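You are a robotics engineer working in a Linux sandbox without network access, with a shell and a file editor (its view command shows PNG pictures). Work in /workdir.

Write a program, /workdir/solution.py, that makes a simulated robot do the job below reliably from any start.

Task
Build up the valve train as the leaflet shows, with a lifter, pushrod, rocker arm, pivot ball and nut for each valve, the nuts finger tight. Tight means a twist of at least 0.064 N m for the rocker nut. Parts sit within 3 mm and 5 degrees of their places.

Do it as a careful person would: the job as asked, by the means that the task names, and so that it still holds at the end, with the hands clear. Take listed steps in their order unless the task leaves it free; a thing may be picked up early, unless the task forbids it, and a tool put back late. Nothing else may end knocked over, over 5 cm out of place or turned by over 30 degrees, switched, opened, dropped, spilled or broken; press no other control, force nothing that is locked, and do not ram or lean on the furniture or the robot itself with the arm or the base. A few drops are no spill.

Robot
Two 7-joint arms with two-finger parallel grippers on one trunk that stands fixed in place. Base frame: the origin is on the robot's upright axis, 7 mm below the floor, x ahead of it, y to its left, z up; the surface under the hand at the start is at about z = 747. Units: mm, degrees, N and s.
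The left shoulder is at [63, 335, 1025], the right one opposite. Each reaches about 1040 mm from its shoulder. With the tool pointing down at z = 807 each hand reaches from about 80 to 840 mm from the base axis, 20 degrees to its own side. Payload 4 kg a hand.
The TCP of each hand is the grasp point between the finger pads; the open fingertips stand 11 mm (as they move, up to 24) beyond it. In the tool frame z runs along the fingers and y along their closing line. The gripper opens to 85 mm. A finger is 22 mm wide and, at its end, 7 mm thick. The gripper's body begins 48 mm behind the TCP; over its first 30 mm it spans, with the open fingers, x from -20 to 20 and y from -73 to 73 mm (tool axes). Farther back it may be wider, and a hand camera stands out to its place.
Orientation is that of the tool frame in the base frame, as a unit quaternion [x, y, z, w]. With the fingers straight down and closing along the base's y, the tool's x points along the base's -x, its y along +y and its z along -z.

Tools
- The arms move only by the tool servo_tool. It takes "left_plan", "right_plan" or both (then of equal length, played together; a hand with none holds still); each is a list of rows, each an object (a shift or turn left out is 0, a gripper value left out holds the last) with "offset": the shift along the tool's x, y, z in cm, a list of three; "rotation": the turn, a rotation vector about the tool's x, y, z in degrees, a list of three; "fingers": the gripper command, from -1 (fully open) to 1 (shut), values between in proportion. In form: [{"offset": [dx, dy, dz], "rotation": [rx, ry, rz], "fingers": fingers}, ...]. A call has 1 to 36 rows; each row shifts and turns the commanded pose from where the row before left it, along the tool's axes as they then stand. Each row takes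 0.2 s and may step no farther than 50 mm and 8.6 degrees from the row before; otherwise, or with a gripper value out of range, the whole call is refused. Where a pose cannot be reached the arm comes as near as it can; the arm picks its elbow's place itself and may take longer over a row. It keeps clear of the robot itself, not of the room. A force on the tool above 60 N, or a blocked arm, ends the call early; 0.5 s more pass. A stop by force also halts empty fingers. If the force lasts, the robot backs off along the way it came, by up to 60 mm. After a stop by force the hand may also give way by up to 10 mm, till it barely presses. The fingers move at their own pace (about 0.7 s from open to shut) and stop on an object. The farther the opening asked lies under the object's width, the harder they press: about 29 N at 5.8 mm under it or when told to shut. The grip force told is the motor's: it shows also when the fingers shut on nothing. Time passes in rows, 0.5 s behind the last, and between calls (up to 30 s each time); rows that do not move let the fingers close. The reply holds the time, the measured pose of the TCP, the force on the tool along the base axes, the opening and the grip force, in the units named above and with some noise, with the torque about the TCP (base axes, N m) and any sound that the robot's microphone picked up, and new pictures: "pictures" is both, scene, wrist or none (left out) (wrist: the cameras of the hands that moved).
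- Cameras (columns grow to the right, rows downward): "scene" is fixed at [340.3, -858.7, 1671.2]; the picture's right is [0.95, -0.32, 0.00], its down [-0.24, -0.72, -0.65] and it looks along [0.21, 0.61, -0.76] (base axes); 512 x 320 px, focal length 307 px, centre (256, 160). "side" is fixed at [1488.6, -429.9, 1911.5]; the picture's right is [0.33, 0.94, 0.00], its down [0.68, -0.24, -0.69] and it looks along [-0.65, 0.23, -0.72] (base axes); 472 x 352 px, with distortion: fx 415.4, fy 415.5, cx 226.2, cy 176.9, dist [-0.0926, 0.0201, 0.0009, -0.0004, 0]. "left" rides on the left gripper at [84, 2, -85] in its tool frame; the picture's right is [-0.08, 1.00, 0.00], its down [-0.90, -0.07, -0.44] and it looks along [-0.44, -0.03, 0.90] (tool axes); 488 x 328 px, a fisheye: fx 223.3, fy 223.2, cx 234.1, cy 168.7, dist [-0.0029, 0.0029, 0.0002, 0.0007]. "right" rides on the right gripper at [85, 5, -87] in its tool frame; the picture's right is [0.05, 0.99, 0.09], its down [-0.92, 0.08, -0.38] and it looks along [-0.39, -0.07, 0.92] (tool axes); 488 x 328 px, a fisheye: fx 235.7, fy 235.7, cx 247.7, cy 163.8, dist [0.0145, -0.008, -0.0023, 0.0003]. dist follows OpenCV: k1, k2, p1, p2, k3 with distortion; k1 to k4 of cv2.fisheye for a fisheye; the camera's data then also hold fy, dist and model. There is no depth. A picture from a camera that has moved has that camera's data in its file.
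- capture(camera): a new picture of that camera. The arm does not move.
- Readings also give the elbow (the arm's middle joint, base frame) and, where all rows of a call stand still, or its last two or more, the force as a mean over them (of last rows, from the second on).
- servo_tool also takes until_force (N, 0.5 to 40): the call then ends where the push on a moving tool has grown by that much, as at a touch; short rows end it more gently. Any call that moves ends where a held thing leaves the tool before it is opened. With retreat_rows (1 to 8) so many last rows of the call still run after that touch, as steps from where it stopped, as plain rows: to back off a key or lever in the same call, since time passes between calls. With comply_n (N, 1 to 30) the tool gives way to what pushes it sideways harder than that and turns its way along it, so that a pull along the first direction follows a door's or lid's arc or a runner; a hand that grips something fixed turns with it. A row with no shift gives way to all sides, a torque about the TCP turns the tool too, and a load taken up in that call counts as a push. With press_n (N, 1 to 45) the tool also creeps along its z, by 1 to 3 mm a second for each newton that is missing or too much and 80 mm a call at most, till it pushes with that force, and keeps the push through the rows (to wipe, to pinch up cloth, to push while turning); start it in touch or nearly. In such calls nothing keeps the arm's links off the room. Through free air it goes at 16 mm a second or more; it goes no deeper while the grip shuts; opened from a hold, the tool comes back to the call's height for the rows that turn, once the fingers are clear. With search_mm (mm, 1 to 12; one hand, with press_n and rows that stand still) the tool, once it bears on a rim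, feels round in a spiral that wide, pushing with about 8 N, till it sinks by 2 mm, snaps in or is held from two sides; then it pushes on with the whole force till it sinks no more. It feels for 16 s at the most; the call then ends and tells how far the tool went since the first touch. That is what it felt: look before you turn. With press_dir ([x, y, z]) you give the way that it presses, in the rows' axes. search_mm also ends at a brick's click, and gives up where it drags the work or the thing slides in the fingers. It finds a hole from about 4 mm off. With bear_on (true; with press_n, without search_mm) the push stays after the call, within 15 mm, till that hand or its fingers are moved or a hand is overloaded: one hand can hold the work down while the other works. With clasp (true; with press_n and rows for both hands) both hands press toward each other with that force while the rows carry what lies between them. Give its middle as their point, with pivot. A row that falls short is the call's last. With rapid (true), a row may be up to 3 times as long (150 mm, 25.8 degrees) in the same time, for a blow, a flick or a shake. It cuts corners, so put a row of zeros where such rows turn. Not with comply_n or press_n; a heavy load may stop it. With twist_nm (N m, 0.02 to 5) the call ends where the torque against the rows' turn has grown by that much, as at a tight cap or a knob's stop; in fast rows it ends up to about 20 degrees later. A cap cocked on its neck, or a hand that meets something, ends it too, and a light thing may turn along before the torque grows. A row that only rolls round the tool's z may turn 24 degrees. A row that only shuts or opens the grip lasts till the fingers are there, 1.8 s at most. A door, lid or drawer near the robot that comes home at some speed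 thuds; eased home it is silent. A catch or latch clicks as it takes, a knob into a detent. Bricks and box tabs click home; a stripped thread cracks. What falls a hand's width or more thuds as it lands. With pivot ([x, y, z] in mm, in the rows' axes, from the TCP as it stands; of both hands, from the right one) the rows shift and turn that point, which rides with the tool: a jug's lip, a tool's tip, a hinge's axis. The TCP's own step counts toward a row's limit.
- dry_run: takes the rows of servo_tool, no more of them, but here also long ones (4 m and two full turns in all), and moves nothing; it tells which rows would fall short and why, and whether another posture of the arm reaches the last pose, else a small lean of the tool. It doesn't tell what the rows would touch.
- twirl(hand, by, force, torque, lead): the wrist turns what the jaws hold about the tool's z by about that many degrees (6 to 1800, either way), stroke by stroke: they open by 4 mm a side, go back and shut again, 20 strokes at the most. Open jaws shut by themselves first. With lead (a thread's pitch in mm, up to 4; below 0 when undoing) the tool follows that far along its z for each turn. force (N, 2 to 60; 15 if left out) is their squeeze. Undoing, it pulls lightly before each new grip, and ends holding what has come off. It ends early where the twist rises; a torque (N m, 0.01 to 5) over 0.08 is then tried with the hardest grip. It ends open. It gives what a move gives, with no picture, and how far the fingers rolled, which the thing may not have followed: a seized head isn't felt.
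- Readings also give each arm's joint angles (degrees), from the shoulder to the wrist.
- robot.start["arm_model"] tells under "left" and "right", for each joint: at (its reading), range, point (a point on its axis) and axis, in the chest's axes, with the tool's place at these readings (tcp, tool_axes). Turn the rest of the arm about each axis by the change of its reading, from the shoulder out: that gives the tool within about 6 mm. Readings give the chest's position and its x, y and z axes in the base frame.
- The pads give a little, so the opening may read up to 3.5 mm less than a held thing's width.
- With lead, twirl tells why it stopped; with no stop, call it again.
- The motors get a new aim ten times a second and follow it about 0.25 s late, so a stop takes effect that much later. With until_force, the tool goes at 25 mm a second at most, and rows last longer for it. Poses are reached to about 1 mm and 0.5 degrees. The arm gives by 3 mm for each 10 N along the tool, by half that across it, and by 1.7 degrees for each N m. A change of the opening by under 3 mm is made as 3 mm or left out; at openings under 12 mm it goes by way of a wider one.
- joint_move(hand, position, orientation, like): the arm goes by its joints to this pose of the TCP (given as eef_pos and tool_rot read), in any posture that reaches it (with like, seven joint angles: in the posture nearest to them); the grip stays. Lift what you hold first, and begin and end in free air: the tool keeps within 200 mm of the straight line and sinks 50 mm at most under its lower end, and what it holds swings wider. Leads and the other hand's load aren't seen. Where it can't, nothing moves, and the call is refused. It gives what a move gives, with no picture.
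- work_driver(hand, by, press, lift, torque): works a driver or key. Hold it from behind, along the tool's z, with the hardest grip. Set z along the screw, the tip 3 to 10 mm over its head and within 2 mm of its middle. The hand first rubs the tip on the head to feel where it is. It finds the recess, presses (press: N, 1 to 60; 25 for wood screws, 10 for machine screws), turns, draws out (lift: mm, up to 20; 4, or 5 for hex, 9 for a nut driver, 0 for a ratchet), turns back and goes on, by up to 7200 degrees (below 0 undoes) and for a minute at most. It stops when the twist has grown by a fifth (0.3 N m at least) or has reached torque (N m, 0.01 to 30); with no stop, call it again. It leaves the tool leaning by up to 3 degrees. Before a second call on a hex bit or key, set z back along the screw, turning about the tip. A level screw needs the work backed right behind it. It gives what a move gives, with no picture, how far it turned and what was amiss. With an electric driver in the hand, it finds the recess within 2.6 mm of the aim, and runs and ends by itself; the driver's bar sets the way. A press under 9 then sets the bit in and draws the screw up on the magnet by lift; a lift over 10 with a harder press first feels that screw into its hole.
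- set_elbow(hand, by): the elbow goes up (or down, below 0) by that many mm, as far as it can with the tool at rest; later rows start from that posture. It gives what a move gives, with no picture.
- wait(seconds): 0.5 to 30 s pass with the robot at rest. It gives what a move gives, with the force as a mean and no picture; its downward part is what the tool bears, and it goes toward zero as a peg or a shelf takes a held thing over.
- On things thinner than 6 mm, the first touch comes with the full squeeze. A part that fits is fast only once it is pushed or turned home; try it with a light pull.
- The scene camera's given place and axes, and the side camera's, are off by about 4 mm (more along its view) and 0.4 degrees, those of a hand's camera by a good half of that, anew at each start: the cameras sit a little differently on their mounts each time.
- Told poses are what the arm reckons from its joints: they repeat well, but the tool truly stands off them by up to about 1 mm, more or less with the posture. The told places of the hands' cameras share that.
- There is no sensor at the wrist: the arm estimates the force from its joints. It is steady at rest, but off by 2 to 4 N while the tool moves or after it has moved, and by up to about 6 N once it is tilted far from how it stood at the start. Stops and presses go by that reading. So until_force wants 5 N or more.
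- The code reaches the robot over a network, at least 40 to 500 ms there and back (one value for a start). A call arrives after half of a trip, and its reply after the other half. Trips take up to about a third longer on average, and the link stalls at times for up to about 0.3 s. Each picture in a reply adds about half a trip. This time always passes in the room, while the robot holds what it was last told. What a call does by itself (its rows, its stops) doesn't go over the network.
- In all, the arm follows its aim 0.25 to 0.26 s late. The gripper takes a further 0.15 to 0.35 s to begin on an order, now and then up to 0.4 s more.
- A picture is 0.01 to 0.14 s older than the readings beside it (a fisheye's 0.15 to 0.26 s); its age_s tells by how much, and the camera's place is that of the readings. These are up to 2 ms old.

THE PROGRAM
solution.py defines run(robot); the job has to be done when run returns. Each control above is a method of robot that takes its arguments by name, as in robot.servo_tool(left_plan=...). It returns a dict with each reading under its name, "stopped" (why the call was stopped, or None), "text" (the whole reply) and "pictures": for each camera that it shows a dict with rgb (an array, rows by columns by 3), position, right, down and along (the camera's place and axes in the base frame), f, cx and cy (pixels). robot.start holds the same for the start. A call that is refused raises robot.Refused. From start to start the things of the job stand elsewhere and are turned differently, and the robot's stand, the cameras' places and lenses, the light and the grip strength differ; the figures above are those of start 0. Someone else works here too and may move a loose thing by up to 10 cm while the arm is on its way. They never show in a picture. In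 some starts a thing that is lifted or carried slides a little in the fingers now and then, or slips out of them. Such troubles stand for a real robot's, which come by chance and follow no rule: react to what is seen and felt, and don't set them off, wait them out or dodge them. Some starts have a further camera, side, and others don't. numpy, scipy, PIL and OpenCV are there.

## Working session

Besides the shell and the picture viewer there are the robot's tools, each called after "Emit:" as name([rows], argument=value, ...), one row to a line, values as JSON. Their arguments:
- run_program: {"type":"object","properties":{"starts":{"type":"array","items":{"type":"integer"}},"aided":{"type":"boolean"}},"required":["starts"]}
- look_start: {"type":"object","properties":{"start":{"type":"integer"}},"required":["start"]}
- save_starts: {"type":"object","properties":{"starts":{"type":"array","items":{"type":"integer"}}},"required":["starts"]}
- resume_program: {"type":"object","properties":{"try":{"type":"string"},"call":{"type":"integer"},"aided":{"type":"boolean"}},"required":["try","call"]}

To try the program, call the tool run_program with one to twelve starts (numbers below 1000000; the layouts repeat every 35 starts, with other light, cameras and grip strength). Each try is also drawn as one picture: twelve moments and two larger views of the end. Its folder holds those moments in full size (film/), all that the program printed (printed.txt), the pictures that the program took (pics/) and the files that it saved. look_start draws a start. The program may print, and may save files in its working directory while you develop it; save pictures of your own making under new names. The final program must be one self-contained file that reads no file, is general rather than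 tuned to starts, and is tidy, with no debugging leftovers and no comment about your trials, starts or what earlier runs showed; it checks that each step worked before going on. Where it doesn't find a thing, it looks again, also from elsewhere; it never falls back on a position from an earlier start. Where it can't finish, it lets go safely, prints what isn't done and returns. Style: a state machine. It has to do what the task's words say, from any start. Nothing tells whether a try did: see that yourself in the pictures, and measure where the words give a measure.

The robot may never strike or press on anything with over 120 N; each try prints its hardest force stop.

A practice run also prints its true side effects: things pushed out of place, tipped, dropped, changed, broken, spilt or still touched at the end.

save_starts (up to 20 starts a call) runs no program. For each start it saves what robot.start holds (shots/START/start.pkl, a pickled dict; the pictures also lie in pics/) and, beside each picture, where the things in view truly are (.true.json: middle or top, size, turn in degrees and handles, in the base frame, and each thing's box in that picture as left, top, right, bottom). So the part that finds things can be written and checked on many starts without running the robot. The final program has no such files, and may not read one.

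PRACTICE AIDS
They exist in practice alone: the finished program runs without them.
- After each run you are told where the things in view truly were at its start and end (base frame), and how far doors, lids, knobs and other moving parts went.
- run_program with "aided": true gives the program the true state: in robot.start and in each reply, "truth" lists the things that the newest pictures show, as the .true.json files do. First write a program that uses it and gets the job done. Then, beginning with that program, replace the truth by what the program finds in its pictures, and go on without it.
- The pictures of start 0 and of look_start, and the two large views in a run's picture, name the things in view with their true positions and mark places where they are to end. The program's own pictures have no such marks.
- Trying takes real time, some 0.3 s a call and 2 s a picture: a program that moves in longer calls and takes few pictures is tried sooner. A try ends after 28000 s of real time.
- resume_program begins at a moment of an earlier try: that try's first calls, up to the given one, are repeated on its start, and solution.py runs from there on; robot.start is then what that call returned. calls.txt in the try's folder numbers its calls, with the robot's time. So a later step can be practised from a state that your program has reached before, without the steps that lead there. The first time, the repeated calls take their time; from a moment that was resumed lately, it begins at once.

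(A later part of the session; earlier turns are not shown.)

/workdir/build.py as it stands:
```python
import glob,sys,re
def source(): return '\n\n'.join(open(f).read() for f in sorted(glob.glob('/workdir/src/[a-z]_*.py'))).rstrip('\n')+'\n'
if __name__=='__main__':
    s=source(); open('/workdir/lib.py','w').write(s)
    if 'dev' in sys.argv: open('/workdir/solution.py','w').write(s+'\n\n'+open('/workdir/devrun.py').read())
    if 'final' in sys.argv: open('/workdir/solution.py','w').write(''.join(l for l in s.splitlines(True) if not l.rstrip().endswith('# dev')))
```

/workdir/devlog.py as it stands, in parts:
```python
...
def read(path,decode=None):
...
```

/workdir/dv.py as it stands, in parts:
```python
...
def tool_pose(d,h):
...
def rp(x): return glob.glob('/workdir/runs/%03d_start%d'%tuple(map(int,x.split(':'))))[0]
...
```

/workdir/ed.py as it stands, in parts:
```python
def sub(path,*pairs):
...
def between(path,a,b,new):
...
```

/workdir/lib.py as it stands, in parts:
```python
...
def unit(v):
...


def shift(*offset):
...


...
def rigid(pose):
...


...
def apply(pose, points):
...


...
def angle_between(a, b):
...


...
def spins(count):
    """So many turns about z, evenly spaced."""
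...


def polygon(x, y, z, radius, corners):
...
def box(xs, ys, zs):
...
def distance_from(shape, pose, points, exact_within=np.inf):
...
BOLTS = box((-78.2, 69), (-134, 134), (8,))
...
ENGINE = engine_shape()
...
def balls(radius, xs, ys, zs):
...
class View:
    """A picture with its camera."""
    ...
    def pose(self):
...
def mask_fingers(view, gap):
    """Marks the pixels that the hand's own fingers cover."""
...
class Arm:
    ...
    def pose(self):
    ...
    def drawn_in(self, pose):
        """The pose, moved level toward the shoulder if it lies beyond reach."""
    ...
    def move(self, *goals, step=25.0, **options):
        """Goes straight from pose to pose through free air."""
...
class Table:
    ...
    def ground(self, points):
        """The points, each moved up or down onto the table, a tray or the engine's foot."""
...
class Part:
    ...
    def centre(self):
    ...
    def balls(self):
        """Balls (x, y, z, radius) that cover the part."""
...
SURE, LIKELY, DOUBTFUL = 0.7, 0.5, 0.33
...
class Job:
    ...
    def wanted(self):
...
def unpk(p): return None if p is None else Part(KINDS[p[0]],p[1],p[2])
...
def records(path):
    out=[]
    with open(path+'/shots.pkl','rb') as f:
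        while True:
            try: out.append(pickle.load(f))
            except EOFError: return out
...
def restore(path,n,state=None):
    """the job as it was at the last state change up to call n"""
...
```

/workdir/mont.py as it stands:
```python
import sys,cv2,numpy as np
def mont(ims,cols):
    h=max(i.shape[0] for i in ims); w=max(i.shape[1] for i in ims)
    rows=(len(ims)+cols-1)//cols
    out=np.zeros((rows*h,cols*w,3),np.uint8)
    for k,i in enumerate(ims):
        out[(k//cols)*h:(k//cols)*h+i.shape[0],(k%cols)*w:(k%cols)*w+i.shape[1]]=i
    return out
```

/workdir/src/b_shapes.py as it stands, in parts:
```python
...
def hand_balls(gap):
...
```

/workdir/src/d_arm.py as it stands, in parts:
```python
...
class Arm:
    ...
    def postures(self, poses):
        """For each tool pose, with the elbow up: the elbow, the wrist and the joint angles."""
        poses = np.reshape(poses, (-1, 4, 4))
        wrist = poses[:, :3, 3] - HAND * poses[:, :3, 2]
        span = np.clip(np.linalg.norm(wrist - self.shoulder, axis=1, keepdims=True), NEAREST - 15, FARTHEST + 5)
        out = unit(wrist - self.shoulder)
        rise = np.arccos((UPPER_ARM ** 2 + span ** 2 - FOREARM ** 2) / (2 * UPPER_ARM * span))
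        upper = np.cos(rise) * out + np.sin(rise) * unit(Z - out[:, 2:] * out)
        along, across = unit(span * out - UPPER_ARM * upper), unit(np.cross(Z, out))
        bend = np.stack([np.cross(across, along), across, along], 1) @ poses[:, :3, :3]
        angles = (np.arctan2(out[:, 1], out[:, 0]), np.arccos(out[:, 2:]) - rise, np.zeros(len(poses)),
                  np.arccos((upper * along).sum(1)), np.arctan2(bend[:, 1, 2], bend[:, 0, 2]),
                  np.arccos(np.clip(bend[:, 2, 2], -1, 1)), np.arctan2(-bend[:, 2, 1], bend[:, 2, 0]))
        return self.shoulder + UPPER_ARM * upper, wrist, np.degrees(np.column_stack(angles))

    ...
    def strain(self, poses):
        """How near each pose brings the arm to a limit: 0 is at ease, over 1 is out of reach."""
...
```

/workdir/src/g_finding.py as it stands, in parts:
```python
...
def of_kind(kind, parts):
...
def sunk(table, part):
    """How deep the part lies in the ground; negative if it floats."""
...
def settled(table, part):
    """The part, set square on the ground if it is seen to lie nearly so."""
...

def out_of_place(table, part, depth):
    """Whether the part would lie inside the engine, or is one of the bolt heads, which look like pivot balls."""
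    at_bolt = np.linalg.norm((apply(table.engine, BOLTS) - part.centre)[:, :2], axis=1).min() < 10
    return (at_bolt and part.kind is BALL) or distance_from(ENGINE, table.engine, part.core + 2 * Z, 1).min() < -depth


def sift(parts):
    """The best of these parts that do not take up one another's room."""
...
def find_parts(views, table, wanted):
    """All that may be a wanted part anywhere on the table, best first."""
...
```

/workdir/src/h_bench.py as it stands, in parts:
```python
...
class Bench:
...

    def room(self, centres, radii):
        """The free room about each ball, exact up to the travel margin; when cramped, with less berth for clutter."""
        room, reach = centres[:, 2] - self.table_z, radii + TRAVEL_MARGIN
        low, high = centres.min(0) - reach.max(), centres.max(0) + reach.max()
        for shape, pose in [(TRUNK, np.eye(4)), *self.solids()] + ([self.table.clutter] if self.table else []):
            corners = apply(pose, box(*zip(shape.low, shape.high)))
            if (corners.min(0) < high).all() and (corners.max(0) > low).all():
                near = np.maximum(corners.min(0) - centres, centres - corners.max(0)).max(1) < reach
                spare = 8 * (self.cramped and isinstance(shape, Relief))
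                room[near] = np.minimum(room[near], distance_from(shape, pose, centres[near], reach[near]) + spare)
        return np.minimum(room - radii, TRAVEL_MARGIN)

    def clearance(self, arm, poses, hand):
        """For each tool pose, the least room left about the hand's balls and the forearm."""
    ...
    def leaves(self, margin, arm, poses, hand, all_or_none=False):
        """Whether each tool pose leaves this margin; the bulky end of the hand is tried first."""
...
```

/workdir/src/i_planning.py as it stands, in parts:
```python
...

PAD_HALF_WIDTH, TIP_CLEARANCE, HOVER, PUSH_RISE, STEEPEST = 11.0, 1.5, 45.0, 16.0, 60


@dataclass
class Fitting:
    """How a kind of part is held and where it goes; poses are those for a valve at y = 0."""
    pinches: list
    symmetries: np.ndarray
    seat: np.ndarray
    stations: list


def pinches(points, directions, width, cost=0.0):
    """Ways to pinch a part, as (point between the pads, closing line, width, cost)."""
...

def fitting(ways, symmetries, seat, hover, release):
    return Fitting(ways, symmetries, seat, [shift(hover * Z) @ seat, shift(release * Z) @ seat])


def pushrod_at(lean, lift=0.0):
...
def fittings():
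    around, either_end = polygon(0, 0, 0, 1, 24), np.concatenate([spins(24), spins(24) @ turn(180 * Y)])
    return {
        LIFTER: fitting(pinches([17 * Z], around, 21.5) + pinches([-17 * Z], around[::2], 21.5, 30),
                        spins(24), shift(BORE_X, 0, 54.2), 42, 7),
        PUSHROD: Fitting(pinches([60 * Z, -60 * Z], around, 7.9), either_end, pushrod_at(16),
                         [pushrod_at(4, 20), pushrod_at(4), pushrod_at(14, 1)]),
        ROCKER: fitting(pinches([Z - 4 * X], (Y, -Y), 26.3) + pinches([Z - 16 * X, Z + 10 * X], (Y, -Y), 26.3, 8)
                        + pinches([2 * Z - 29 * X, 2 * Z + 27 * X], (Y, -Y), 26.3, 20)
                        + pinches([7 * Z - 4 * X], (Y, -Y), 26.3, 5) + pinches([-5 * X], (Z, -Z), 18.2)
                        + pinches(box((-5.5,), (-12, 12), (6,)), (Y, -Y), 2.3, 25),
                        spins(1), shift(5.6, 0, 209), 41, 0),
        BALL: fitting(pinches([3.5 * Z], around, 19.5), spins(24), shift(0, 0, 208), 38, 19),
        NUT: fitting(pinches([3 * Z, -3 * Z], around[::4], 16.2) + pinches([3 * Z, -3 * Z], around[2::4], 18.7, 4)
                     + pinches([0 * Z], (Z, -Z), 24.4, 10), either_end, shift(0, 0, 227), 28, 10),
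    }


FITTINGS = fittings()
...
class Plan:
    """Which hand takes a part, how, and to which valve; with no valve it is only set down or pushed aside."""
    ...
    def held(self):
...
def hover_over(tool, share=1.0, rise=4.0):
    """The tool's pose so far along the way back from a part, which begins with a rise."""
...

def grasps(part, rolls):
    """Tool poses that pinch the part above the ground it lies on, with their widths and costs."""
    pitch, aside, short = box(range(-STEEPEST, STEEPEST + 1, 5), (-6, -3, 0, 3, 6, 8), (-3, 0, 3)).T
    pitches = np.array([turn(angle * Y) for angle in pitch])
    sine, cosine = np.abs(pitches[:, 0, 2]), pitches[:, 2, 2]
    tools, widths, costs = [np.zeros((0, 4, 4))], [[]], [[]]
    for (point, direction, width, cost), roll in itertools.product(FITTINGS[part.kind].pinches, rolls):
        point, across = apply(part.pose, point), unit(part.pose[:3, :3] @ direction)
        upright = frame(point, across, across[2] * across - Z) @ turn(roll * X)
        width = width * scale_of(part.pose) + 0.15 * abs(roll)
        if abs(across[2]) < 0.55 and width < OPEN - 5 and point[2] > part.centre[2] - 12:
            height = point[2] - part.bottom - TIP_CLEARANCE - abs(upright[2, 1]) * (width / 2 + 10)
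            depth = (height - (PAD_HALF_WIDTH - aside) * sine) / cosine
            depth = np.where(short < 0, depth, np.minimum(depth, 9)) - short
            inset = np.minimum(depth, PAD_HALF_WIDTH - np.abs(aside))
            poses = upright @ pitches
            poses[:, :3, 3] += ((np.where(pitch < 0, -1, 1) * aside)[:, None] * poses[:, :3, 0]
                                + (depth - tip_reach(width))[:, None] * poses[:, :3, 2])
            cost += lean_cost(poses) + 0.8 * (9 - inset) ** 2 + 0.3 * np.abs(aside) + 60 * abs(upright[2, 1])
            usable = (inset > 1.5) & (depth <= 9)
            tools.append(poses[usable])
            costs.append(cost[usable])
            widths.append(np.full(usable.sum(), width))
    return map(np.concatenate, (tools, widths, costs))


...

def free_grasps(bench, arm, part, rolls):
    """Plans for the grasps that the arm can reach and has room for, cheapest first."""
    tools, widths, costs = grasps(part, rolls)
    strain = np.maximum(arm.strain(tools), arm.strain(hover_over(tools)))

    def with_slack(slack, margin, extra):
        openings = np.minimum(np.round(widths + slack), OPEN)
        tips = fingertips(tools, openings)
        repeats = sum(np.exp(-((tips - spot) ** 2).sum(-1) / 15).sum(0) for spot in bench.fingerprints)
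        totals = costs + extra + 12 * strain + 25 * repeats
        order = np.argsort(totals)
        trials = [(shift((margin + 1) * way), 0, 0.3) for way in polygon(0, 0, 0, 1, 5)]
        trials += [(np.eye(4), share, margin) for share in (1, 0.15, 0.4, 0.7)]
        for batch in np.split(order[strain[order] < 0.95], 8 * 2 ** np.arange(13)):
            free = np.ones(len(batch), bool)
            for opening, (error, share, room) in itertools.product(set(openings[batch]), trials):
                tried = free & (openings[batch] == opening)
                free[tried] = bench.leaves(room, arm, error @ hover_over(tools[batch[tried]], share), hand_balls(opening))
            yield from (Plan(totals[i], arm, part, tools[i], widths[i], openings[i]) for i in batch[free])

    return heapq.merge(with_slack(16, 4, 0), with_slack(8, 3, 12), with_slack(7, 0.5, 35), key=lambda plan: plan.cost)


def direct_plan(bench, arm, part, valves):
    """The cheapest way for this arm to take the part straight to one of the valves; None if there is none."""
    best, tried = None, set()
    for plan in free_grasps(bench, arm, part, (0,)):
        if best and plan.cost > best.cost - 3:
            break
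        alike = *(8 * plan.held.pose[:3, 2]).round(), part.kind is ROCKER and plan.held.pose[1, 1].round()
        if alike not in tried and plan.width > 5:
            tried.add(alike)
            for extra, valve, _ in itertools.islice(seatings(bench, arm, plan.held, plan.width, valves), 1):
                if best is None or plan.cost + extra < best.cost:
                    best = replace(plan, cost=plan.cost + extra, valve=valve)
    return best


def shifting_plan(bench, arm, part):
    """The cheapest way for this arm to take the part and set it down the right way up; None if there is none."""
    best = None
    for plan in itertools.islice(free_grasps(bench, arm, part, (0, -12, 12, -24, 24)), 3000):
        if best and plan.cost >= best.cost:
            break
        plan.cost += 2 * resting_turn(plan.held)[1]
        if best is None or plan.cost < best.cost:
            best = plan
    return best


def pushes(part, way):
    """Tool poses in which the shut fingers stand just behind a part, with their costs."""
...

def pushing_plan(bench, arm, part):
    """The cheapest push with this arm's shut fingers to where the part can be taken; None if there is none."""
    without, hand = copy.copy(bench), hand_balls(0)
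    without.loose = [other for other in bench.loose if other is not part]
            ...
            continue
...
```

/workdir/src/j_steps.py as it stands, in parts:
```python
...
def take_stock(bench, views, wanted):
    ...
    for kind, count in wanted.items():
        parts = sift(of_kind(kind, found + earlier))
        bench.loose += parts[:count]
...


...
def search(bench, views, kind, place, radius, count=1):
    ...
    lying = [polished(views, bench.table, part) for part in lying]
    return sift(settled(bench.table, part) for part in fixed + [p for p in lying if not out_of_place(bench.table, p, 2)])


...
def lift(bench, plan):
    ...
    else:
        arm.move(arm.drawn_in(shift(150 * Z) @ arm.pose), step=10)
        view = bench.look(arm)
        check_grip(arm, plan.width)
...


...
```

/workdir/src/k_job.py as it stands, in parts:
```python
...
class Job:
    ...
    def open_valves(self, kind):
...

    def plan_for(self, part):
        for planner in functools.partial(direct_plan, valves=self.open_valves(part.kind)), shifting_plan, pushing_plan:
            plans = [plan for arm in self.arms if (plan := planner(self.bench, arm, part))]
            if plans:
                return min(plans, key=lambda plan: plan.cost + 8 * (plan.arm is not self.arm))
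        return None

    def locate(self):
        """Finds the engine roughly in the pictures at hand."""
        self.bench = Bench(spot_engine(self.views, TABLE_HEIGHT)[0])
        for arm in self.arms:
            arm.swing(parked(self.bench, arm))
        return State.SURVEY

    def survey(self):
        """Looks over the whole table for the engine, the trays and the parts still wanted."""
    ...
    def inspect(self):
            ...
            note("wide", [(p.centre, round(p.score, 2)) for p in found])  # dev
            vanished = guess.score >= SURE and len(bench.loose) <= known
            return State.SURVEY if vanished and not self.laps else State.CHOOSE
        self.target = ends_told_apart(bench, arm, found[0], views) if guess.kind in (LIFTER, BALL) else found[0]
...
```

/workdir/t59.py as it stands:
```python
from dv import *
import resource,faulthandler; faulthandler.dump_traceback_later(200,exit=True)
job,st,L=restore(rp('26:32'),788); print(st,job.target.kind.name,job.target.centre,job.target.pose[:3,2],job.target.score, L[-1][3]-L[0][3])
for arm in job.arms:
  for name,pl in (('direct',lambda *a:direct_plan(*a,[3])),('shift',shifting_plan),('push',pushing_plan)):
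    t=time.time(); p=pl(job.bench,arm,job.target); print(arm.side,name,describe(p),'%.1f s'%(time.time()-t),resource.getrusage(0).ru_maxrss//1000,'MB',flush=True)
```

View /workdir/v/a.png

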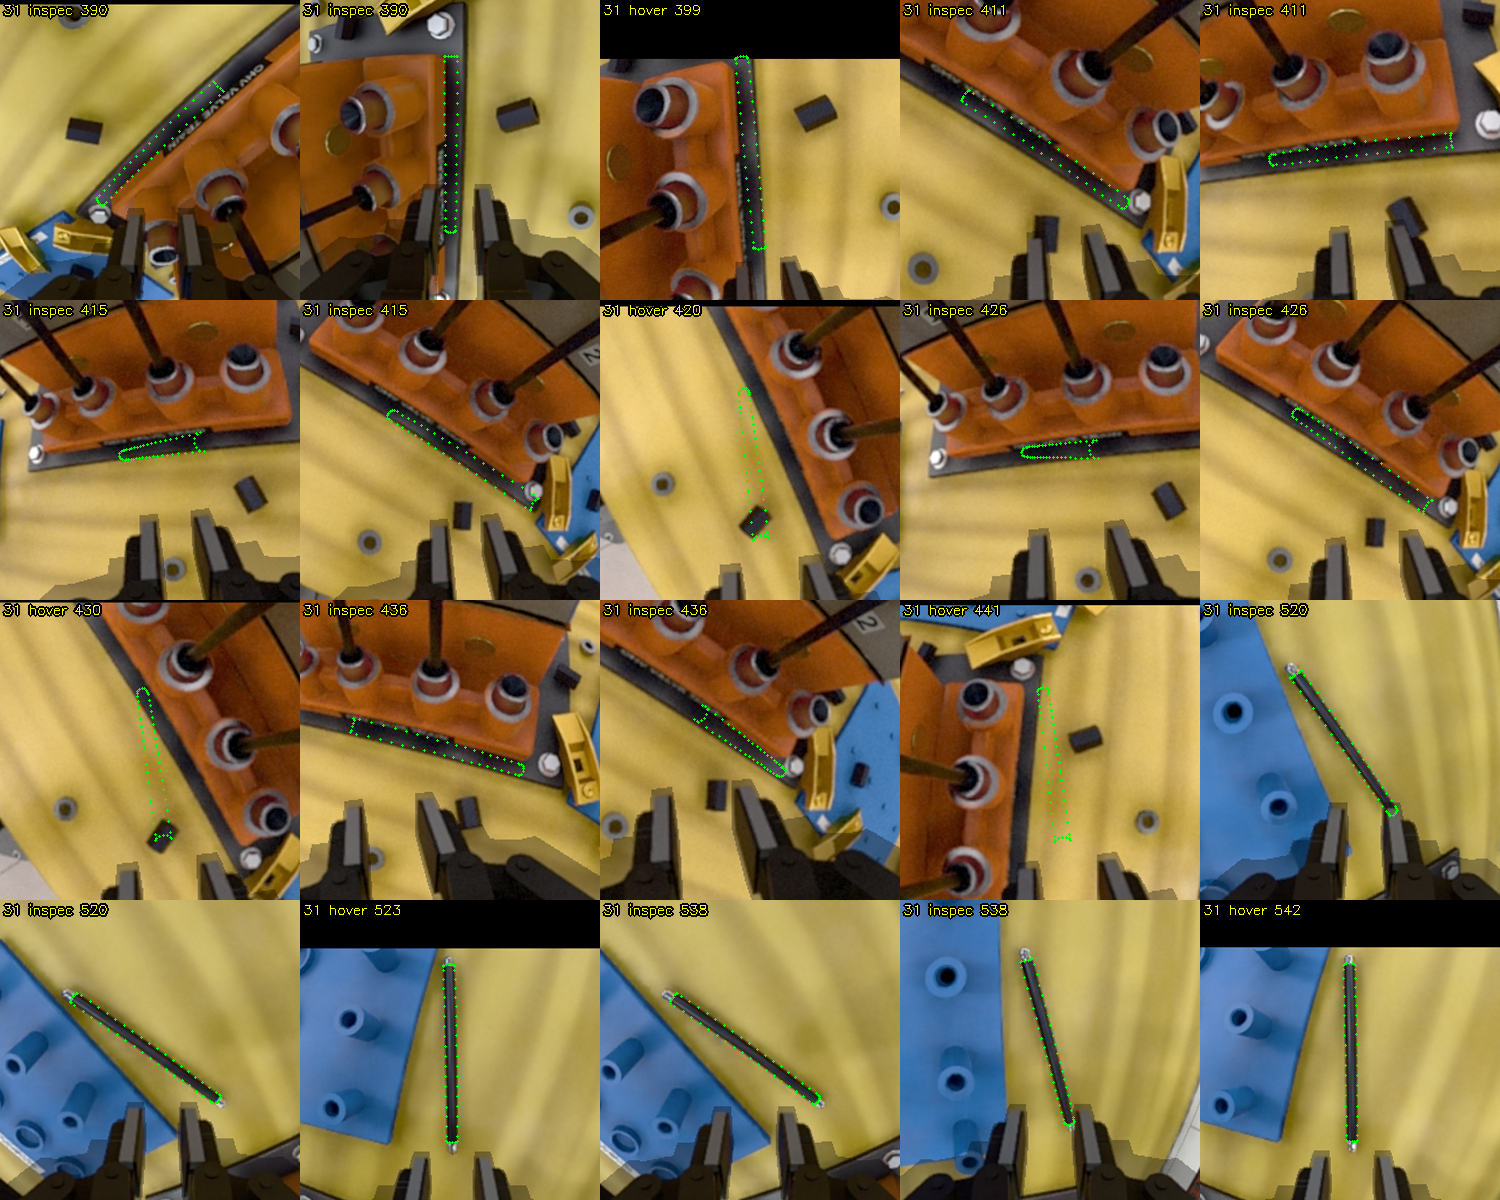

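```bash
cd /workdir && cat > t61.py <<'E'
from dv import *
for p in sorted(glob.glob('/workdir/runs/02[2-6]*_start*')):
    if not os.path.exists(p+'/shots.pkl'): continue
    R=records(p); rr=[r for r in R if r['tag']=='inspect' and r['part'][0]==1][::2]
    rr=[r for r in rr if abs(unit(r['part'][1][:3,2])[2])<.97]
    if not rr: continue
    try: job,_,L=restore(p,rr[-1]['n'])
    except Exception as e: print(p,e); continue
    tb=job.bench.table
    for r in rr:
        q=unpk(r['part'])
        T=[t for t in L[r['n']][2].get('truth',[]) if 'pushrod' in t['name']]
        d=min([np.linalg.norm(q.centre-t['centre']) for t in T],default=99)
        hs=[];ds=[]
        for end in 1,-1:
            pts=apply(q.pose,box((0,),(0,),end*np.arange(0,71,5)))
            hs.append((pts-tb.ground(pts))[:,2].min()); ds.append(min(distance_from(s,po,pts).min() for s,po in [*tb.screens,tb.clutter]))
        if q.score>.55: print(os.path.basename(p).replace('_start',':'),r['n'],'TRUE' if d<8 else '    ','%.2f tilt %2.0f'%(q.score,abs(90-angle_between(q.pose[:3,2],Z))),np.round(hs),np.round(ds))
E
python t61.py
```

```text
022:18 517 TRUE 0.99 tilt  0 [4. 4.] [92. 41.]
022:30 369 TRUE 0.75 tilt 14 [12.  3.] [ 7. 10.]
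022:34 237 TRUE 0.81 tilt  1 [3. 3.] [3. 3.]
022:34 263 TRUE 0.92 tilt  0 [4. 4.] [76. 60.]
023:0 658 TRUE 1.05 tilt  5 [6. 4.] [ 6. 50.]
023:0 751 TRUE 1.01 tilt  1 [3. 3.] [3. 3.]
023:10 602 TRUE 0.87 tilt  0 [4. 4.] [60. 96.]
023:10 730 TRUE 0.90 tilt  0 [4. 4.] [40. 98.]
023:10 829 TRUE 0.83 tilt  1 [4. 4.] [62. 98.]
023:2 599 TRUE 0.90 tilt  7 [3. 5.] [21.  4.]
023:2 761 TRUE 1.09 tilt  0 [4. 4.] [25.  5.]
023:3 856 TRUE 0.95 tilt  6 [4. 3.] [ 4. 30.]
023:5 515 TRUE 0.77 tilt  1 [4. 4.] [4. 4.]
023:5 612 TRUE 0.71 tilt  0 [5. 4.] [5. 4.]
023:9 782 TRUE 1.08 tilt  1 [5. 4.] [68. 15.]
023:9 880 TRUE 1.10 tilt  0 [4. 4.] [65. 15.]
024:21 371      0.59 tilt 47 [92. 40.] [46. 22.]
024:21 377      0.59 tilt 23 [38.  3.] [18.  3.]
024:21 392      0.59 tilt 18 [30.  8.] [18.  5.]
024:21 405      0.69 tilt 44 [100.  43.] [34. 18.]
024:21 489      0.68 tilt 45 [59.  1.] [27.  1.]
024:21 501      0.61 tilt 48 [61.  1.] [31.  1.]
024:21 592      0.55 tilt 19 [26.  3.] [13.  3.]
024:21 601      0.70 tilt 65 [76. 12.] [40. 21.]
024:21 624      0.57 tilt  7 [12.  5.] [8. 3.]
024:21 631      0.71 tilt 61 [84. 22.] [34. 14.]
024:21 643      0.61 tilt 70 [105.  39.] [43. 25.]
024:21 656      0.58 tilt 72 [112.  45.] [46. 27.]
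024:21 912      0.71 tilt 47 [61.  1.] [29.  1.]
024:21 1013      0.65 tilt 30 [55. 12.] [31. 10.]
024:21 1024      0.65 tilt 36 [98. 57.] [56. 27.]
024:21 1041      0.63 tilt 51 [64.  1.] [31.  1.]
024:21 1053      0.60 tilt 47 [60.  1.] [33.  1.]
026:28 348 TRUE 1.02 tilt  5 [4. 6.] [-1.  5.]
026:28 376 TRUE 1.12 tilt  1 [5. 4.] [73. 38.]
026:31 390      0.61 tilt  6 [29. 14.] [13.  9.]
026:31 411      0.57 tilt  6 [11. 18.] [6. 9.]
026:31 415      0.68 tilt 47 [71. 20.] [37. 12.]
026:31 426      0.66 tilt 47 [67.  7.] [35.  4.]
026:31 436      0.74 tilt 31 [67. 31.] [34. 15.]
026:31 520 TRUE 0.99 tilt  0 [4. 4.] [ 9. 26.]
026:31 538 TRUE 0.99 tilt  0 [4. 4.] [14. 32.]
026:32 516      0.67 tilt 27 [46.  6.] [26.  6.]
026:32 543      0.73 tilt 38 [60.  8.] [27.  4.]
026:32 640      0.63 tilt 26 [51. 13.] [24.  6.]
026:32 660      0.81 tilt 59 [62. 10.] [42. 17.]
026:32 667      0.81 tilt 70 [90. 40.] [-1.  1.]
026:32 684 TRUE 0.55 tilt  2 [4. 4.] [4. 4.]
026:32 690 TRUE 0.74 tilt  2 [4. 4.] [4. 4.]
```

```bash
cd /workdir && sed -n '/^class Shape/,$p' src/a_geometry.py; sed -n '/^class View/,/^def /p' src/c_vision.py
```

```text
class Shape:
    """A union of convex solids. A camera sees its edges, and its rims where they bound its outline."""

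    BEVELS = unit(np.delete(box((-1, 0, 1), (-1, 0, 1), (-1, 0, 1)), 13, axis=0))

    def __init__(self, solids, edges=(), rims=()):
        faces = [np.unique(ConvexHull(solid).equations.round(5), axis=0) for solid in solids]
        bevels = [np.column_stack([self.BEVELS, -(solid @ self.BEVELS.T).max(0)]) for solid in solids]
        self.faces = np.float32(np.vstack(faces)), np.cumsum([0] + [len(planes) for planes in faces[:-1]])
        self.bevelled = [np.float32(np.vstack(pair)) for pair in zip(faces, bevels)]
        self.boxes = np.float32(bevels)[:, np.abs(self.BEVELS).max(1) > 0.99].swapaxes(0, 1).reshape(-1, 4)
        self.corners = np.vstack(solids)
        self.low, self.high = self.corners.min(0), self.corners.max(0)
        self.edges = np.vstack([np.zeros((0, 7)), *edges, *rims])
        self.is_rim = np.arange(len(self.edges)) >= sum(map(len, edges))

    @staticmethod
    def _heights(planes, points):
        return planes[:, :3] @ np.asarray(points, np.float32).T + planes[:, 3:]

    def distance(self, points, exact_within=np.inf):
        """A lower bound of each point's distance, negative inside."""
        bounds = self._heights(self.boxes, points).reshape(6, len(self.bevelled), len(points)).max(0)
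        near = bounds < exact_within
        for i in np.flatnonzero(near.any(1)):
            bounds[i, near[i]] = self._heights(self.bevelled[i], points[near[i]]).max(0)
        return bounds.min(0)

    def hides(self, points, eye, skin=0.35):
        """Whether the shape, less its skin, lies between each point and the eye, or each point's own eye."""
        planes, firsts = self.faces
        start = self._heights(planes, points) + skin
        rate = self._heights(planes, np.atleast_2d(eye)) + skin - start
        rate[np.abs(rate) < 1e-6] = 1e-6
        crossing = -start / rate
        enter = np.maximum.reduceat(np.where(rate < 0, crossing, 0), firsts)
        leave = np.minimum.reduceat(np.where(rate > 0, crossing, 1), firsts)
        return (enter < leave).any(0)

    def outline(self, eye):
        """The edge points that the eye sees, and their tangents."""
        points, tangents, radii = self.edges[:, :3], self.edges[:, 3:6], self.edges[:, 6:]
        points = points + radii * unit(np.cross(tangents, points - eye))
        seen = ~self.hides(points, eye)
        rims = points[seen & self.is_rim]
        here, behind = self.distance(np.vstack([rims, rims + 2 * unit(rims - eye)]), 1).reshape(2, -1)
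        seen[seen & self.is_rim] = (here < 0.5) & (behind > np.minimum(here, 0) - 0.1)
        return points[seen], tangents[seen]


def distance_from(shape, pose, points, exact_within=np.inf):
    scale = scale_of(pose)
    return scale * shape.distance(apply(inverse(pose), points), exact_within / scale)
class View:
    """A picture with its camera."""

    def __init__(self, picture, mount, tool=None):
        self.rgb = np.asarray(picture["rgb"], np.float32)
        self.picture, self.mount, self.tool = picture, mount, tool
        self.told = frame(picture["position"], picture["down"], picture["along"])
        self.focal = float(picture["f"]), float(picture.get("fy", picture["f"]))
        self.centre = float(picture["cx"]) - 0.5, float(picture["cy"]) - 0.5
        self.fisheye = picture.get("model") == "fisheye"
        self.distortion = [float(k) for k in picture.get("dist", ())][:4 if self.fisheye else 2]
        rows, columns = np.indices(self.rgb.shape[:2])
        off_axis = np.hypot(columns - self.centre[0], rows - self.centre[1]) / self.focal[0]
        self.lit = (off_axis < (1.06 if self.fisheye else np.inf)).astype(np.uint8)
        self.clear = self.lit.copy()
        self.screens = []

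    @property
    def pose(self):
        return self.told @ self.mount.offset

    @property
    def eye(self):
        return self.pose[:3, 3]

    def halved(self):
        """The same view with half the resolution."""
        picture = {name: value / 2 if name in ("f", "fy", "cx", "cy") else value for name, value in self.picture.items()}
        picture["rgb"] = cv2.resize(self.rgb, None, fx=0.5, fy=0.5, interpolation=cv2.INTER_AREA)
        view = View(picture, self.mount, self.tool)
        view.clear, view.screens = self.clear[::2, ::2].copy(), self.screens
        return view

    def lens(self, points):
        """The pixels of points given in the camera's frame."""
        x, y, z = points[..., 0], points[..., 1], points[..., 2]
        radius = np.sqrt(x * x + y * y) + 1e-9
        ideal = np.arctan2(radius, z)
        if not self.fisheye:
            ideal = np.tan(np.minimum(ideal, 1.0))
        square, bend = ideal * ideal, 0
        for coefficient in self.distortion[::-1]:
            bend = (bend + coefficient) * square
        stretch = ideal * (1 + bend) / radius
        return np.stack([x * stretch * self.focal[0] + self.centre[0], y * stretch * self.focal[1] + self.centre[1]], -1)

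    def project(self, points, offsets=None):
        """The pixels of points; with offsets, a row of them for each offset."""
        pose = self.pose
        points = (points - pose[:3, 3]) @ pose[:3, :3]
        if offsets is not None:
            points = np.float32(points.T)[:, None] + np.float32((offsets @ pose[:3, :3]).T)[:, :, None]
            points = np.moveaxis(points, 0, -1)
        return self.lens(points)

    def unscreened(self, points, ends=None):
        """Whether no known thing stands between each point and the camera, or else each point's own far end."""
        free, both = np.ones(len(points), bool), np.vstack([points, self.eye if ends is None else ends])
        for shape, pose in self.screens if len(points) else ():
            local = apply(inverse(pose), both)
            if (local.min(0) < shape.high).all() and (local.max(0) > shape.low).all():
                free &= ~shape.hides(local[:len(points)], local[len(points):])
        return free

    def sample(self, pixels, image=None, fingers_too=False):
        """The image's values at these pixels, and whether the pixels show the room."""
        image = self.rgb if image is None else image
        shape, count = pixels.shape[:-1], pixels.size // 2
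        places = np.zeros((count // 128 + 1, 128, 2), np.float32)
        places.reshape(-1)[:pixels.size] = pixels.ravel()
        values = cv2.remap(image, places, None, cv2.INTER_LINEAR, borderMode=cv2.BORDER_REPLICATE)
        clear = cv2.remap(self.lit if fingers_too else self.clear, places, None, cv2.INTER_NEAREST)
        values = values.reshape(-1, *image.shape[2:])[:count]
        return values.reshape(shape + image.shape[2:]), clear.ravel()[:count].reshape(shape) > 0

    def tones(self):
        """For each pixel, on a log scale: its redness, its yellowness and its brightness."""
        red, green, blue = cv2.split(np.log(cv2.GaussianBlur(self.rgb, (0, 0), 0.6) + 10))
        return cv2.merge([red - green, green - blue, np.maximum(np.maximum(red, green), blue)])

    def grounds(self):
        """Which pixels have the colour of the table, and which that of a tray."""
        (redness, yellowness, brightness), usual = cv2.split(self.tones), self.mount.wood
        wood = (np.abs(redness - usual[0]) < 0.12) & (yellowness > 0.6 * usual[1]) & (brightness > usual[2] - 0.8)
        tray = (redness < -0.3) & (yellowness < -0.15)
        return cv2.morphologyEx(np.dstack([wood, tray]).astype(np.float32), cv2.MORPH_OPEN, np.ones((3, 3)))

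    def finishes(self):
        """How much each pixel looks like black oxide, like steel and like yellow zinc, from 0 to 1."""
        (redness, yellowness, brightness), usual = cv2.split(self.tones), self.mount.wood
        darkness = np.float32(usual[2]) - brightness
        black = ramp(darkness, 0.6, 1.4)
        steel = ramp(np.hypot(np.minimum(redness - 0.05, 0.3 * redness), yellowness - 0.05), 0.45, 0.15) * ramp(darkness, 1.2, 0.7)
        zinc = ramp(np.abs(redness - 0.15), 0.4, 0.2) * ramp(yellowness, 0.2, 0.5) * ramp(darkness, 1.6, 1.1)
        return cv2.merge([black, steel, zinc])

    def grain(self):
        """The direction across the edge at each pixel, its angle doubled; near unit length at a clear edge."""
        shade = np.log(cv2.GaussianBlur(self.rgb, (0, 0), 0.7) + 25)
        shade = 2 * shade - shade.mean(2, keepdims=True)
        du, dv = (cv2.Scharr(shade, -1, *order, scale=1 / 32) for order in ((1, 0), (0, 1)))
        uu, uv, vv = (du * du).mean(2), (du * dv).mean(2), (dv * dv).mean(2)
        return cv2.merge([uu - vv, 2 * uv]) / (uu + vv + 0.04 ** 2)[..., None]

    def bustle(self):
        """How much edges of unlike direction meet about each pixel."""
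        strength = cv2.GaussianBlur(np.linalg.norm(self.grain, axis=2), (0, 0), 4)
        return strength - np.linalg.norm(cv2.GaussianBlur(self.grain, (0, 0), 4), axis=2)


def match_edges(view, shape, placing, reach):
```

```bash
cd /workdir && cat devlog.py ed.py; cat > e1.py <<'E'
from ed import *
sub('src/g_finding.py','''def out_of_place(table, part, depth):
    """Whether the part would lie inside the engine, or is one of the bolt heads, which look like pivot balls."""
    at_bolt = np.linalg.norm((apply(table.engine, BOLTS) - part.centre)[:, :2], axis=1).min() < 10
    return (at_bolt and part.kind is BALL) or distance_from(ENGINE, table.engine, part.core + 2 * Z, 1).min() < -depth
''','''def hangs_in_air(table, rod):
    """Whether one half of a pushrod has nothing near to rest on."""
    points = apply(rod.pose, np.linspace(-Z, Z, 28) * PUSHROD.shape.high)
    gaps = [distance_from(shape, pose, points) for shape, pose in (*table.screens, table.clutter)]
    gaps = np.min([*gaps, (points - table.ground(points))[:, 2]], axis=0)
    return gaps.reshape(2, -1).min(1).max() > 22


def out_of_place(table, part, depth):
    """Whether the part would lie inside the engine or in the air, or is a bolt head, which looks like a pivot ball."""
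    at_bolt = np.linalg.norm((apply(table.engine, BOLTS) - part.centre)[:, :2], axis=1).min() < 10
    return (distance_from(ENGINE, table.engine, part.core + 2 * Z, 1).min() < -depth
            or (part.kind is BALL and at_bolt) or (part.kind is PUSHROD and hangs_in_air(table, part)))
''')
E
python e1.py; cat > t62.py <<'E'
from dv import *
def views_between(path,job,a,b):
    L=devlog.read(path+'/log.pkl'); M={x.side:x.mount for x in job.arms}; V=[]; last={}
    for i,(name,_,r,_) in enumerate(L[:b+1]):
        last.update(r)
        for h,p in r.get('pictures',{}).items():
            if h in M and i>=a:
                v=View(p,M[h],tool_pose(last,h)); mask_fingers(v,round(last[h+'_finger_gap'])); v.screens=job.bench.table.screens; V.append(v)
    return V,L
if __name__=='__main__':
  for x,a,b in [('26:32',327,383),('26:32',556,612),('26:32',706,777),('26:31',442,499)]:
    job,_,_=restore(rp(x),b); V,L=views_between(rp(x),job,a,b); t=time.time()
    F=find_parts(V,job.bench.table,{PUSHROD:job.wanted()[PUSHROD]})
    print(x,b,'%.0f s'%(time.time()-t),[(p.centre.round().astype(int).tolist(),round(float(p.score),2)) for p in F[:8]],flush=True)
E
python t62.py
```

```text
"""dev wrapper: logs every reply"""
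import pickle,sys,time,cv2,numpy as np,traceback
class Logged:
    def __init__(s,r,old=None):
        s.r=r; s.start=r.start; s.Refused=r.Refused; s.f=open('log.pkl','wb'); s.n=0; s.t=r.start['time_s']
        if old is None: s.put('start',{},r.start)
        else:
            for e in old: pickle.dump(e,s.f)
            s.n=len(old)-1
    def put(s,name,args,rep):
        rep=dict(rep); s.t=rep.get('time_s',s.t)
        rep['pictures']={k:dict(p,rgb=cv2.imencode('.png',np.ascontiguousarray(p['rgb']))[1]) for k,p in rep.get('pictures',{}).items()}
        pickle.dump((name,args,rep,time.time()),s.f); s.f.flush()
    def __getattr__(s,name):
        def f(**a):
            s.n+=1
            try: rep=getattr(s.r,name)(**a)
            except s.Refused as e: s.put(name,a,{'refused':str(e)}); raise
            s.put(name,a,rep); return rep
        return f
def read(path,decode=None):
    out=[]
    with open(path,'rb') as f:
        while True:
            try: e=pickle.load(f)
            except EOFError: break
            if decode is None or len(out)<decode:
                for p in e[2].get('pictures',{}).values(): p['rgb']=cv2.imdecode(p['rgb'],1)
            out.append(e)
    return out
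def sub(path,*pairs):
    path='/workdir/'+path; s=open(path).read()
    for a,b in zip(pairs[::2],pairs[1::2]):
        assert s.count(a)==1,(s.count(a),a)
        s=s.replace(a,b)
    open(path,'w').write(s)
def between(path,a,b,new):
    path='/workdir/'+path; s=open(path).read(); i=s.index(a); j=len(s) if b is None else s.index(b,i+1)
    open(path,'w').write(s[:i]+new+s[j:])
26:32 383 19 s [([554, 198, 828], 1.05), ([561, 247, 828], 0.98), ([568, 297, 828], 0.98), ([419, -64, 770], 0.57), ([408, 50, 781], 0.56), ([433, 172, 762], 0.52), ([366, -101, 776], 0.5), ([374, -30, 776], 0.5)]
26:32 612 19 s [([562, 245, 828], 0.59), ([415, -55, 784], 0.52), ([363, -102, 776], 0.5), ([374, -30, 776], 0.5), ([556, -435, 752], 0.5), ([685, -82, 752], 0.5), ([469, -180, 752], 0.5), ([433, 172, 761], 0.5)]
26:32 777 20 s [([432, 171, 761], 0.64), ([406, 50, 776], 0.52), ([412, -30, 792], 0.51), ([469, -179, 752], 0.5), ([556, -435, 752], 0.5), ([374, -30, 776], 0.5), ([681, -85, 752], 0.5), ([362, -101, 774], 0.5)]
26:31 499 6 s [([556, 172, 741], 0.82), ([448, -49, 757], 0.48), ([547, -235, 749], 0.45), ([609, -59, 750], 0.4)]
```

```bash
cd /workdir && cat > e1.py <<'E'
from ed import *
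sub('src/g_finding.py','''    """Whether one half of a pushrod has nothing near to rest on."""''','''    """Whether one half of a pushrod bears on nothing known, and is too high to rest on another part."""''',
'''    gaps = np.min([*gaps, (points - table.ground(points))[:, 2]], axis=0)
    return gaps.reshape(2, -1).min(1).max() > 22
''','''    gaps = np.min([*gaps, (points - table.ground(points))[:, 2] - 12], axis=0)
    return gaps.reshape(2, -1).min(1).max() > 11
''')
sub('src/h_bench.py','''        poses = np.reshape(poses, (-1, 4, 4))
        elbow, wrist''','''        poses = np.reshape(poses, (-1, 4, 4))
        if len(poses) > 500:
            return np.concatenate([self.clearance(arm, half, hand) for half in np.array_split(poses, 2)])
        elbow, wrist''',
'''    def room(self, centres, radii):''','''    def unfitted(self, parts):
        """The best of these parts that take up neither one another's room nor that of a fitted part."""
        return sift(part for part in parts if not any(map(part.overlaps, self.fitted.values())))

    def room(self, centres, radii):''')
sub('src/j_steps.py','''        parts = sift(of_kind(kind, found + earlier))''','''        parts = bench.unfitted(of_kind(kind, found + earlier))''',
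'''    return sift(settled(bench.table, part) for part in fixed + [p for p in lying if not out_of_place(bench.table, p, 2)])''',
'''    lying = [part for part in lying if not out_of_place(bench.table, part, 2)]
    return bench.unfitted(settled(bench.table, part) for part in fixed + lying)''')
sub('src/i_planning.py','''    """How a kind of part is held and where it goes; poses are those for a valve at y = 0."""
    pinches: list
    symmetries: np.ndarray
    seat: np.ndarray
    stations: list
''','''    """How a kind of part is held and where it goes, for a valve at y = 0; makeshift pinches only serve to shift it."""
    pinches: list
    symmetries: np.ndarray
    seat: np.ndarray
    stations: list
    makeshifts: list
''','''def fitting(ways, symmetries, seat, hover, release):
    return Fitting(ways, symmetries, seat, [shift(hover * Z) @ seat, shift(release * Z) @ seat])
''','''def fitting(ways, symmetries, seat, hover, release, makeshifts=()):
    return Fitting(ways, symmetries, seat, [shift(hover * Z) @ seat, shift(release * Z) @ seat], list(makeshifts))
''','''                         [pushrod_at(4, 20), pushrod_at(4), pushrod_at(14, 1)]),''','''                         [pushrod_at(4, 20), pushrod_at(4), pushrod_at(14, 1)],
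                         pinches([0 * Z], (Y, -Y), 7.9) + pinches([18 * Z, -18 * Z, 36 * Z, -36 * Z], (Y, -Y), 7.9, 3)),''',
''' + pinches([-5 * X], (Z, -Z), 18.2)
                        + pinches(box((-5.5,), (-12, 12), (6,)), (Y, -Y), 2.3, 25),
                        spins(1), shift(5.6, 0, 209), 41, 0),''',''' + pinches([-5 * X], (Z, -Z), 18.2),
                        spins(1), shift(5.6, 0, 209), 41, 0, pinches(box((-5.5,), (-12, 12), (6,)), (Y, -Y), 2.3, 25)),''',
'''def grasps(part, rolls):
    """Tool poses that pinch the part above the ground it lies on, with their widths and costs."""
''','''def grasps(part, makeshift):
    """Tool poses that pinch the part above the ground it lies on, with their widths and costs."""
    ways = FITTINGS[part.kind]
    ways, rolls = (ways.pinches + ways.makeshifts, (0, -12, 12, -24, 24)) if makeshift else (ways.pinches, (0,))
''','itertools.product(FITTINGS[part.kind].pinches, rolls):','itertools.product(ways, rolls):',
'def free_grasps(bench, arm, part, rolls):','def free_grasps(bench, arm, part, makeshift=False):','grasps(part, rolls)\n','grasps(part, makeshift)\n',
'for plan in free_grasps(bench, arm, part, (0,)):','for plan in free_grasps(bench, arm, part):',
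'if alike not in tried and plan.width > 5:','if alike not in tried:',
'free_grasps(bench, arm, part, (0, -12, 12, -24, 24))','free_grasps(bench, arm, part, makeshift=True)')
between('src/i_planning.py','def pushing_plan',None,'''def free_pushes(bench, without, arm, part, push):
    """Plans for this push that the arm can reach and has room for on the bench without the part, cheapest first."""
    tools, costs = pushes(part, unit(push))
    hand, hovers = hand_balls(0), hover_over(tools, 1, PUSH_RISE)
    for batch in growing_batches(np.argsort(costs)):
        batch = batch[np.maximum(arm.strain(hovers[batch]), arm.strain(shift(push) @ tools[batch])) < 0.95]
        for share in np.linspace(0, 1, 8):
            batch = batch[without.leaves(1.5, arm, shift(share * push + Z) @ tools[batch], hand)]
        for share in 1, 0.5, 0.15, 0.05:
            batch = batch[bench.leaves(1.5, arm, hover_over(tools[batch], share, PUSH_RISE), hand)]
        yield from (Plan(costs[i] + np.linalg.norm(push) / 2, arm, part, tools[i], 0, 0, push=push) for i in batch)


def pushing_plan(bench, arm, part):
    """The cheapest short push with this arm's shut fingers to where the part can be taken; None if there is none."""
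    without, plans = copy.copy(bench), []
    without.loose = [other for other in bench.loose if other is not part]
    for length in 35, 70, 120:
        for push in polygon(0, 0, 0, length, 8) @ rigid(bench.engine)[:3, :3].T:
            track = np.concatenate(np.linspace(part.core, part.core + push, length // 5 + 1)) + 2 * Z
            clear = without.room(track, np.zeros(len(track))).min() > 1
            moved = Part(part.kind, shift(push) @ part.pose)
            moved.pose = shift(sunk(bench.table, moved) * Z) @ moved.pose
            if clear and distance_from(*bench.table.top, track).max() < -20 and any(free_grasps(without, arm, moved)):
                plans += itertools.islice(free_pushes(bench, without, arm, part, push), 1)
        if plans:
            return min(plans, key=lambda plan: plan.cost)
    return None
''')
sub('src/i_planning.py','''        for batch in np.split(order[strain[order] < 0.95], 8 * 2 ** np.arange(13)):''','''        for batch in growing_batches(order[strain[order] < 0.95]):''',
'''def free_grasps(''','''def growing_batches(order):
    return [batch for batch in np.split(order, 8 * 2 ** np.arange(13)) if len(batch)]


def free_grasps(''')
E
python e1.py; sed -i 's/dump_traceback_later(200/dump_traceback_later(400/' t59.py; python t59.py; sed -n '/^def hand_balls/,/^class Link/p' src/d_arm.py src/b_shapes.py | head -40
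```

```text
State.INSPECT pushrod [431.86 171.31 760.96] [0.49 0.87 0.01] 0.6361118990576553 1829.4363114833832
right direct - 0.2 s 226 MB
right shift r c5 p+0 r0 w8 o16 vNone 0.1 s 226 MB
right push r c17 p+7 r1 w0 o0 vNone push [22. 27.  0.] 3.3 s 226 MB
left direct - 0.3 s 226 MB
left shift l c5 p+0 r0 w8 o16 vNone 0.1 s 226 MB
left push l c17 p+28 r-22 w0 o0 vNone push [22. 27.  0.] 4.0 s 226 MB
def hand_balls(gap):
    return np.vstack([*finger_links(gap), PALM, WRIST])


def open_pads_shape():
    solids, edges = [], []
    for side in (1, -1):
        face, inner, outer = side * 42.5, side * 43.7, side * 49.1
        solids.append(box((-11, 11), (face, outer), (-26.5, 11)))
        edges += [chain([(11, inner, -26.5), (11, outer, -26.5), (11, outer, 7.5), (11, inner, 7.5)], 2, True),
                  line((-6, face, 10.8), (6, face, 10.8), 1.5), line((-10.7, face, -24), (-10.7, face, 5), 2)]
    return Shape(solids, edges)


OPEN_PADS = open_pads_shape()
```

```bash
cd /workdir && cat > e1.py <<'E'
from ed import *
between('src/k_job.py','    def plan_for','    def locate','''    def plan_for(self, part):
        """The best way to go on with a part: straight to its seat unless that is very awkward, else by shifting it."""
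        def best(planner, **more):
            plans = [plan for arm in self.arms if (plan := planner(self.bench, arm, part, **more))]
            return min(plans, key=lambda plan: plan.cost + 8 * (plan.arm is not self.arm), default=None)

        direct = best(direct_plan, valves=self.open_valves(part.kind))
        if direct and direct.cost < SHIFTING_COST:
            return direct
        shifting = best(shifting_plan)
        if direct and not (shifting and shifting.cost + SHIFTING_COST < direct.cost):
            return direct
        return shifting or best(pushing_plan)

''')
sub('src/k_job.py','''            vanished = guess.score >= SURE and len(bench.loose) <= known
''','''            self.setbacks += len(bench.loose) > known
            vanished = guess.score >= SURE and len(bench.loose) <= known
''')
sub('src/i_planning.py','''PUSH_RISE, STEEPEST = 11.0, 1.5, 45.0, 16.0, 60
''','''PUSH_RISE, STEEPEST = 11.0, 1.5, 45.0, 16.0, 60
SHIFTING_COST = 70
''')
sub('src/j_steps.py','''        arm.move(arm.drawn_in(shift(150 * Z) @ arm.pose), step=10)
''','''        overhang = 2 * np.linalg.norm(arm.held.centre - 17 * Z)
        arm.move(arm.drawn_in(shift((30 + overhang) * Z) @ arm.pose), step=10)
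''')
E
python e1.py; grep -h ' plan ' runs/02[2-6]*/out.txt | grep -v vNone | awk '{c=substr($6,2)+0; if(c>60) print $5,$6,$7,$8,$9,$10}' | sort -k5,5 | tr '\n' ';'; echo;  grep -h ' plan ' runs/02[2-6]*/out.txt | grep  vNone | awk '{print $5,$6,$7,$8,$9,$10,$12}' | sort -k5,5 | tr '\n' ';'
```

```text
l c70 p-40 r-0 w20 o7;l c92 p+60 r-0 w20 o7;r c61 p-45 r0 w20 o16;r c61 p-25 r0 w21 o7;r c73 p-20 r0 w21 o7;l c108 p+25 r-15 w22 o6;l c91 p+47 r15 w22 o6;r c71 p+30 r-2 w25 o15;l c76 p+15 r0 w7 o15;l c88 p-20 r-0 w7 o15;l c105 p-25 r15 w8 o16;l c106 p-18 r-15 w8 o7;l c64 p+15 r-0 w8 o15;l c71 p+45 r-0 w8 o15;r c74 p+15 r0 w8 o16;r c76 p+15 r0 w8 o16;r c81 p+50 r-0 w8 o6;
l c109 p-21 r20 w0 o0 push;l c24 p+21 r-1 w0 o0 push;l c51 p+21 r10 w0 o0 push;l c61 p+28 r15 w0 o0 push;r c176 p-42 r-13 w0 o0 push;r c25 p-42 r-41 w0 o0 push;r c27 p-49 r-46 w0 o0 push;r c34 p-28 r-2 w0 o0 push;r c97 p-49 r47 w0 o0 push;l c40 p+16 r6 w12 o15 ;r c106 p-39 r-18 w17 o6 ;l c40 p-26 r6 w19 o16 ;r c158 p+55 r-0 w19 o15 ;r c32 p+5 r0 w2 o15 ;r c34 p-2 r-2 w2 o15 ;l c40 p+35 r0 w20 o16 ;l c43 p+5 r0 w20 o15 ;r c155 p-13 r12 w22 o7 ;r c32 p+32 r12 w22 o16 ;r c60 p-15 r-2 w22 o15 ;r c139 p-30 r-23 w23 o16 ;r c170 p-19 r18 w23 o6 ;l c36 p-15 r0 w24 o15 ;l c42 p-20 r0 w24 o15 ;l c60 p-10 r-0 w24 o7 ;r c19 p-20 r-0 w24 o16 ;r c22 p-20 r-0 w24 o16 ;r c20 p-40 r-0 w25 o15 ;r c53 p-19 r12 w25 o15 ;r c82 p+46 r9 w25 o8 ;l c15 p+0 r-0 w26 o15 ;r c12 p+10 r0 w26 o15 ;r c171 p+60 r-6 w26 o15 ;r c45 p-16 r-12 w26 o15 ;r c51 p-19 r-12 w26 o16 ;r c57 p+25 r-0 w26 o8 ;r c25 p-13 r-12 w28 o16 ;r c26 p-12 r-10 w28 o16 ;r c39 p-27 r-27 w29 o15 ;r c39 p+24 r-24 w31 o16 ;r c34 p-24 r24 w32 o16 ;l c105 p-24 r24 w6 o7 ;l c92 p-24 r24 w6 o7 ;r c52 p+0 r-24 w6 o15 ;r c65 p-24 r-24 w6 o16 ;r c15 p+0 r-0 w8 o15 ;
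```

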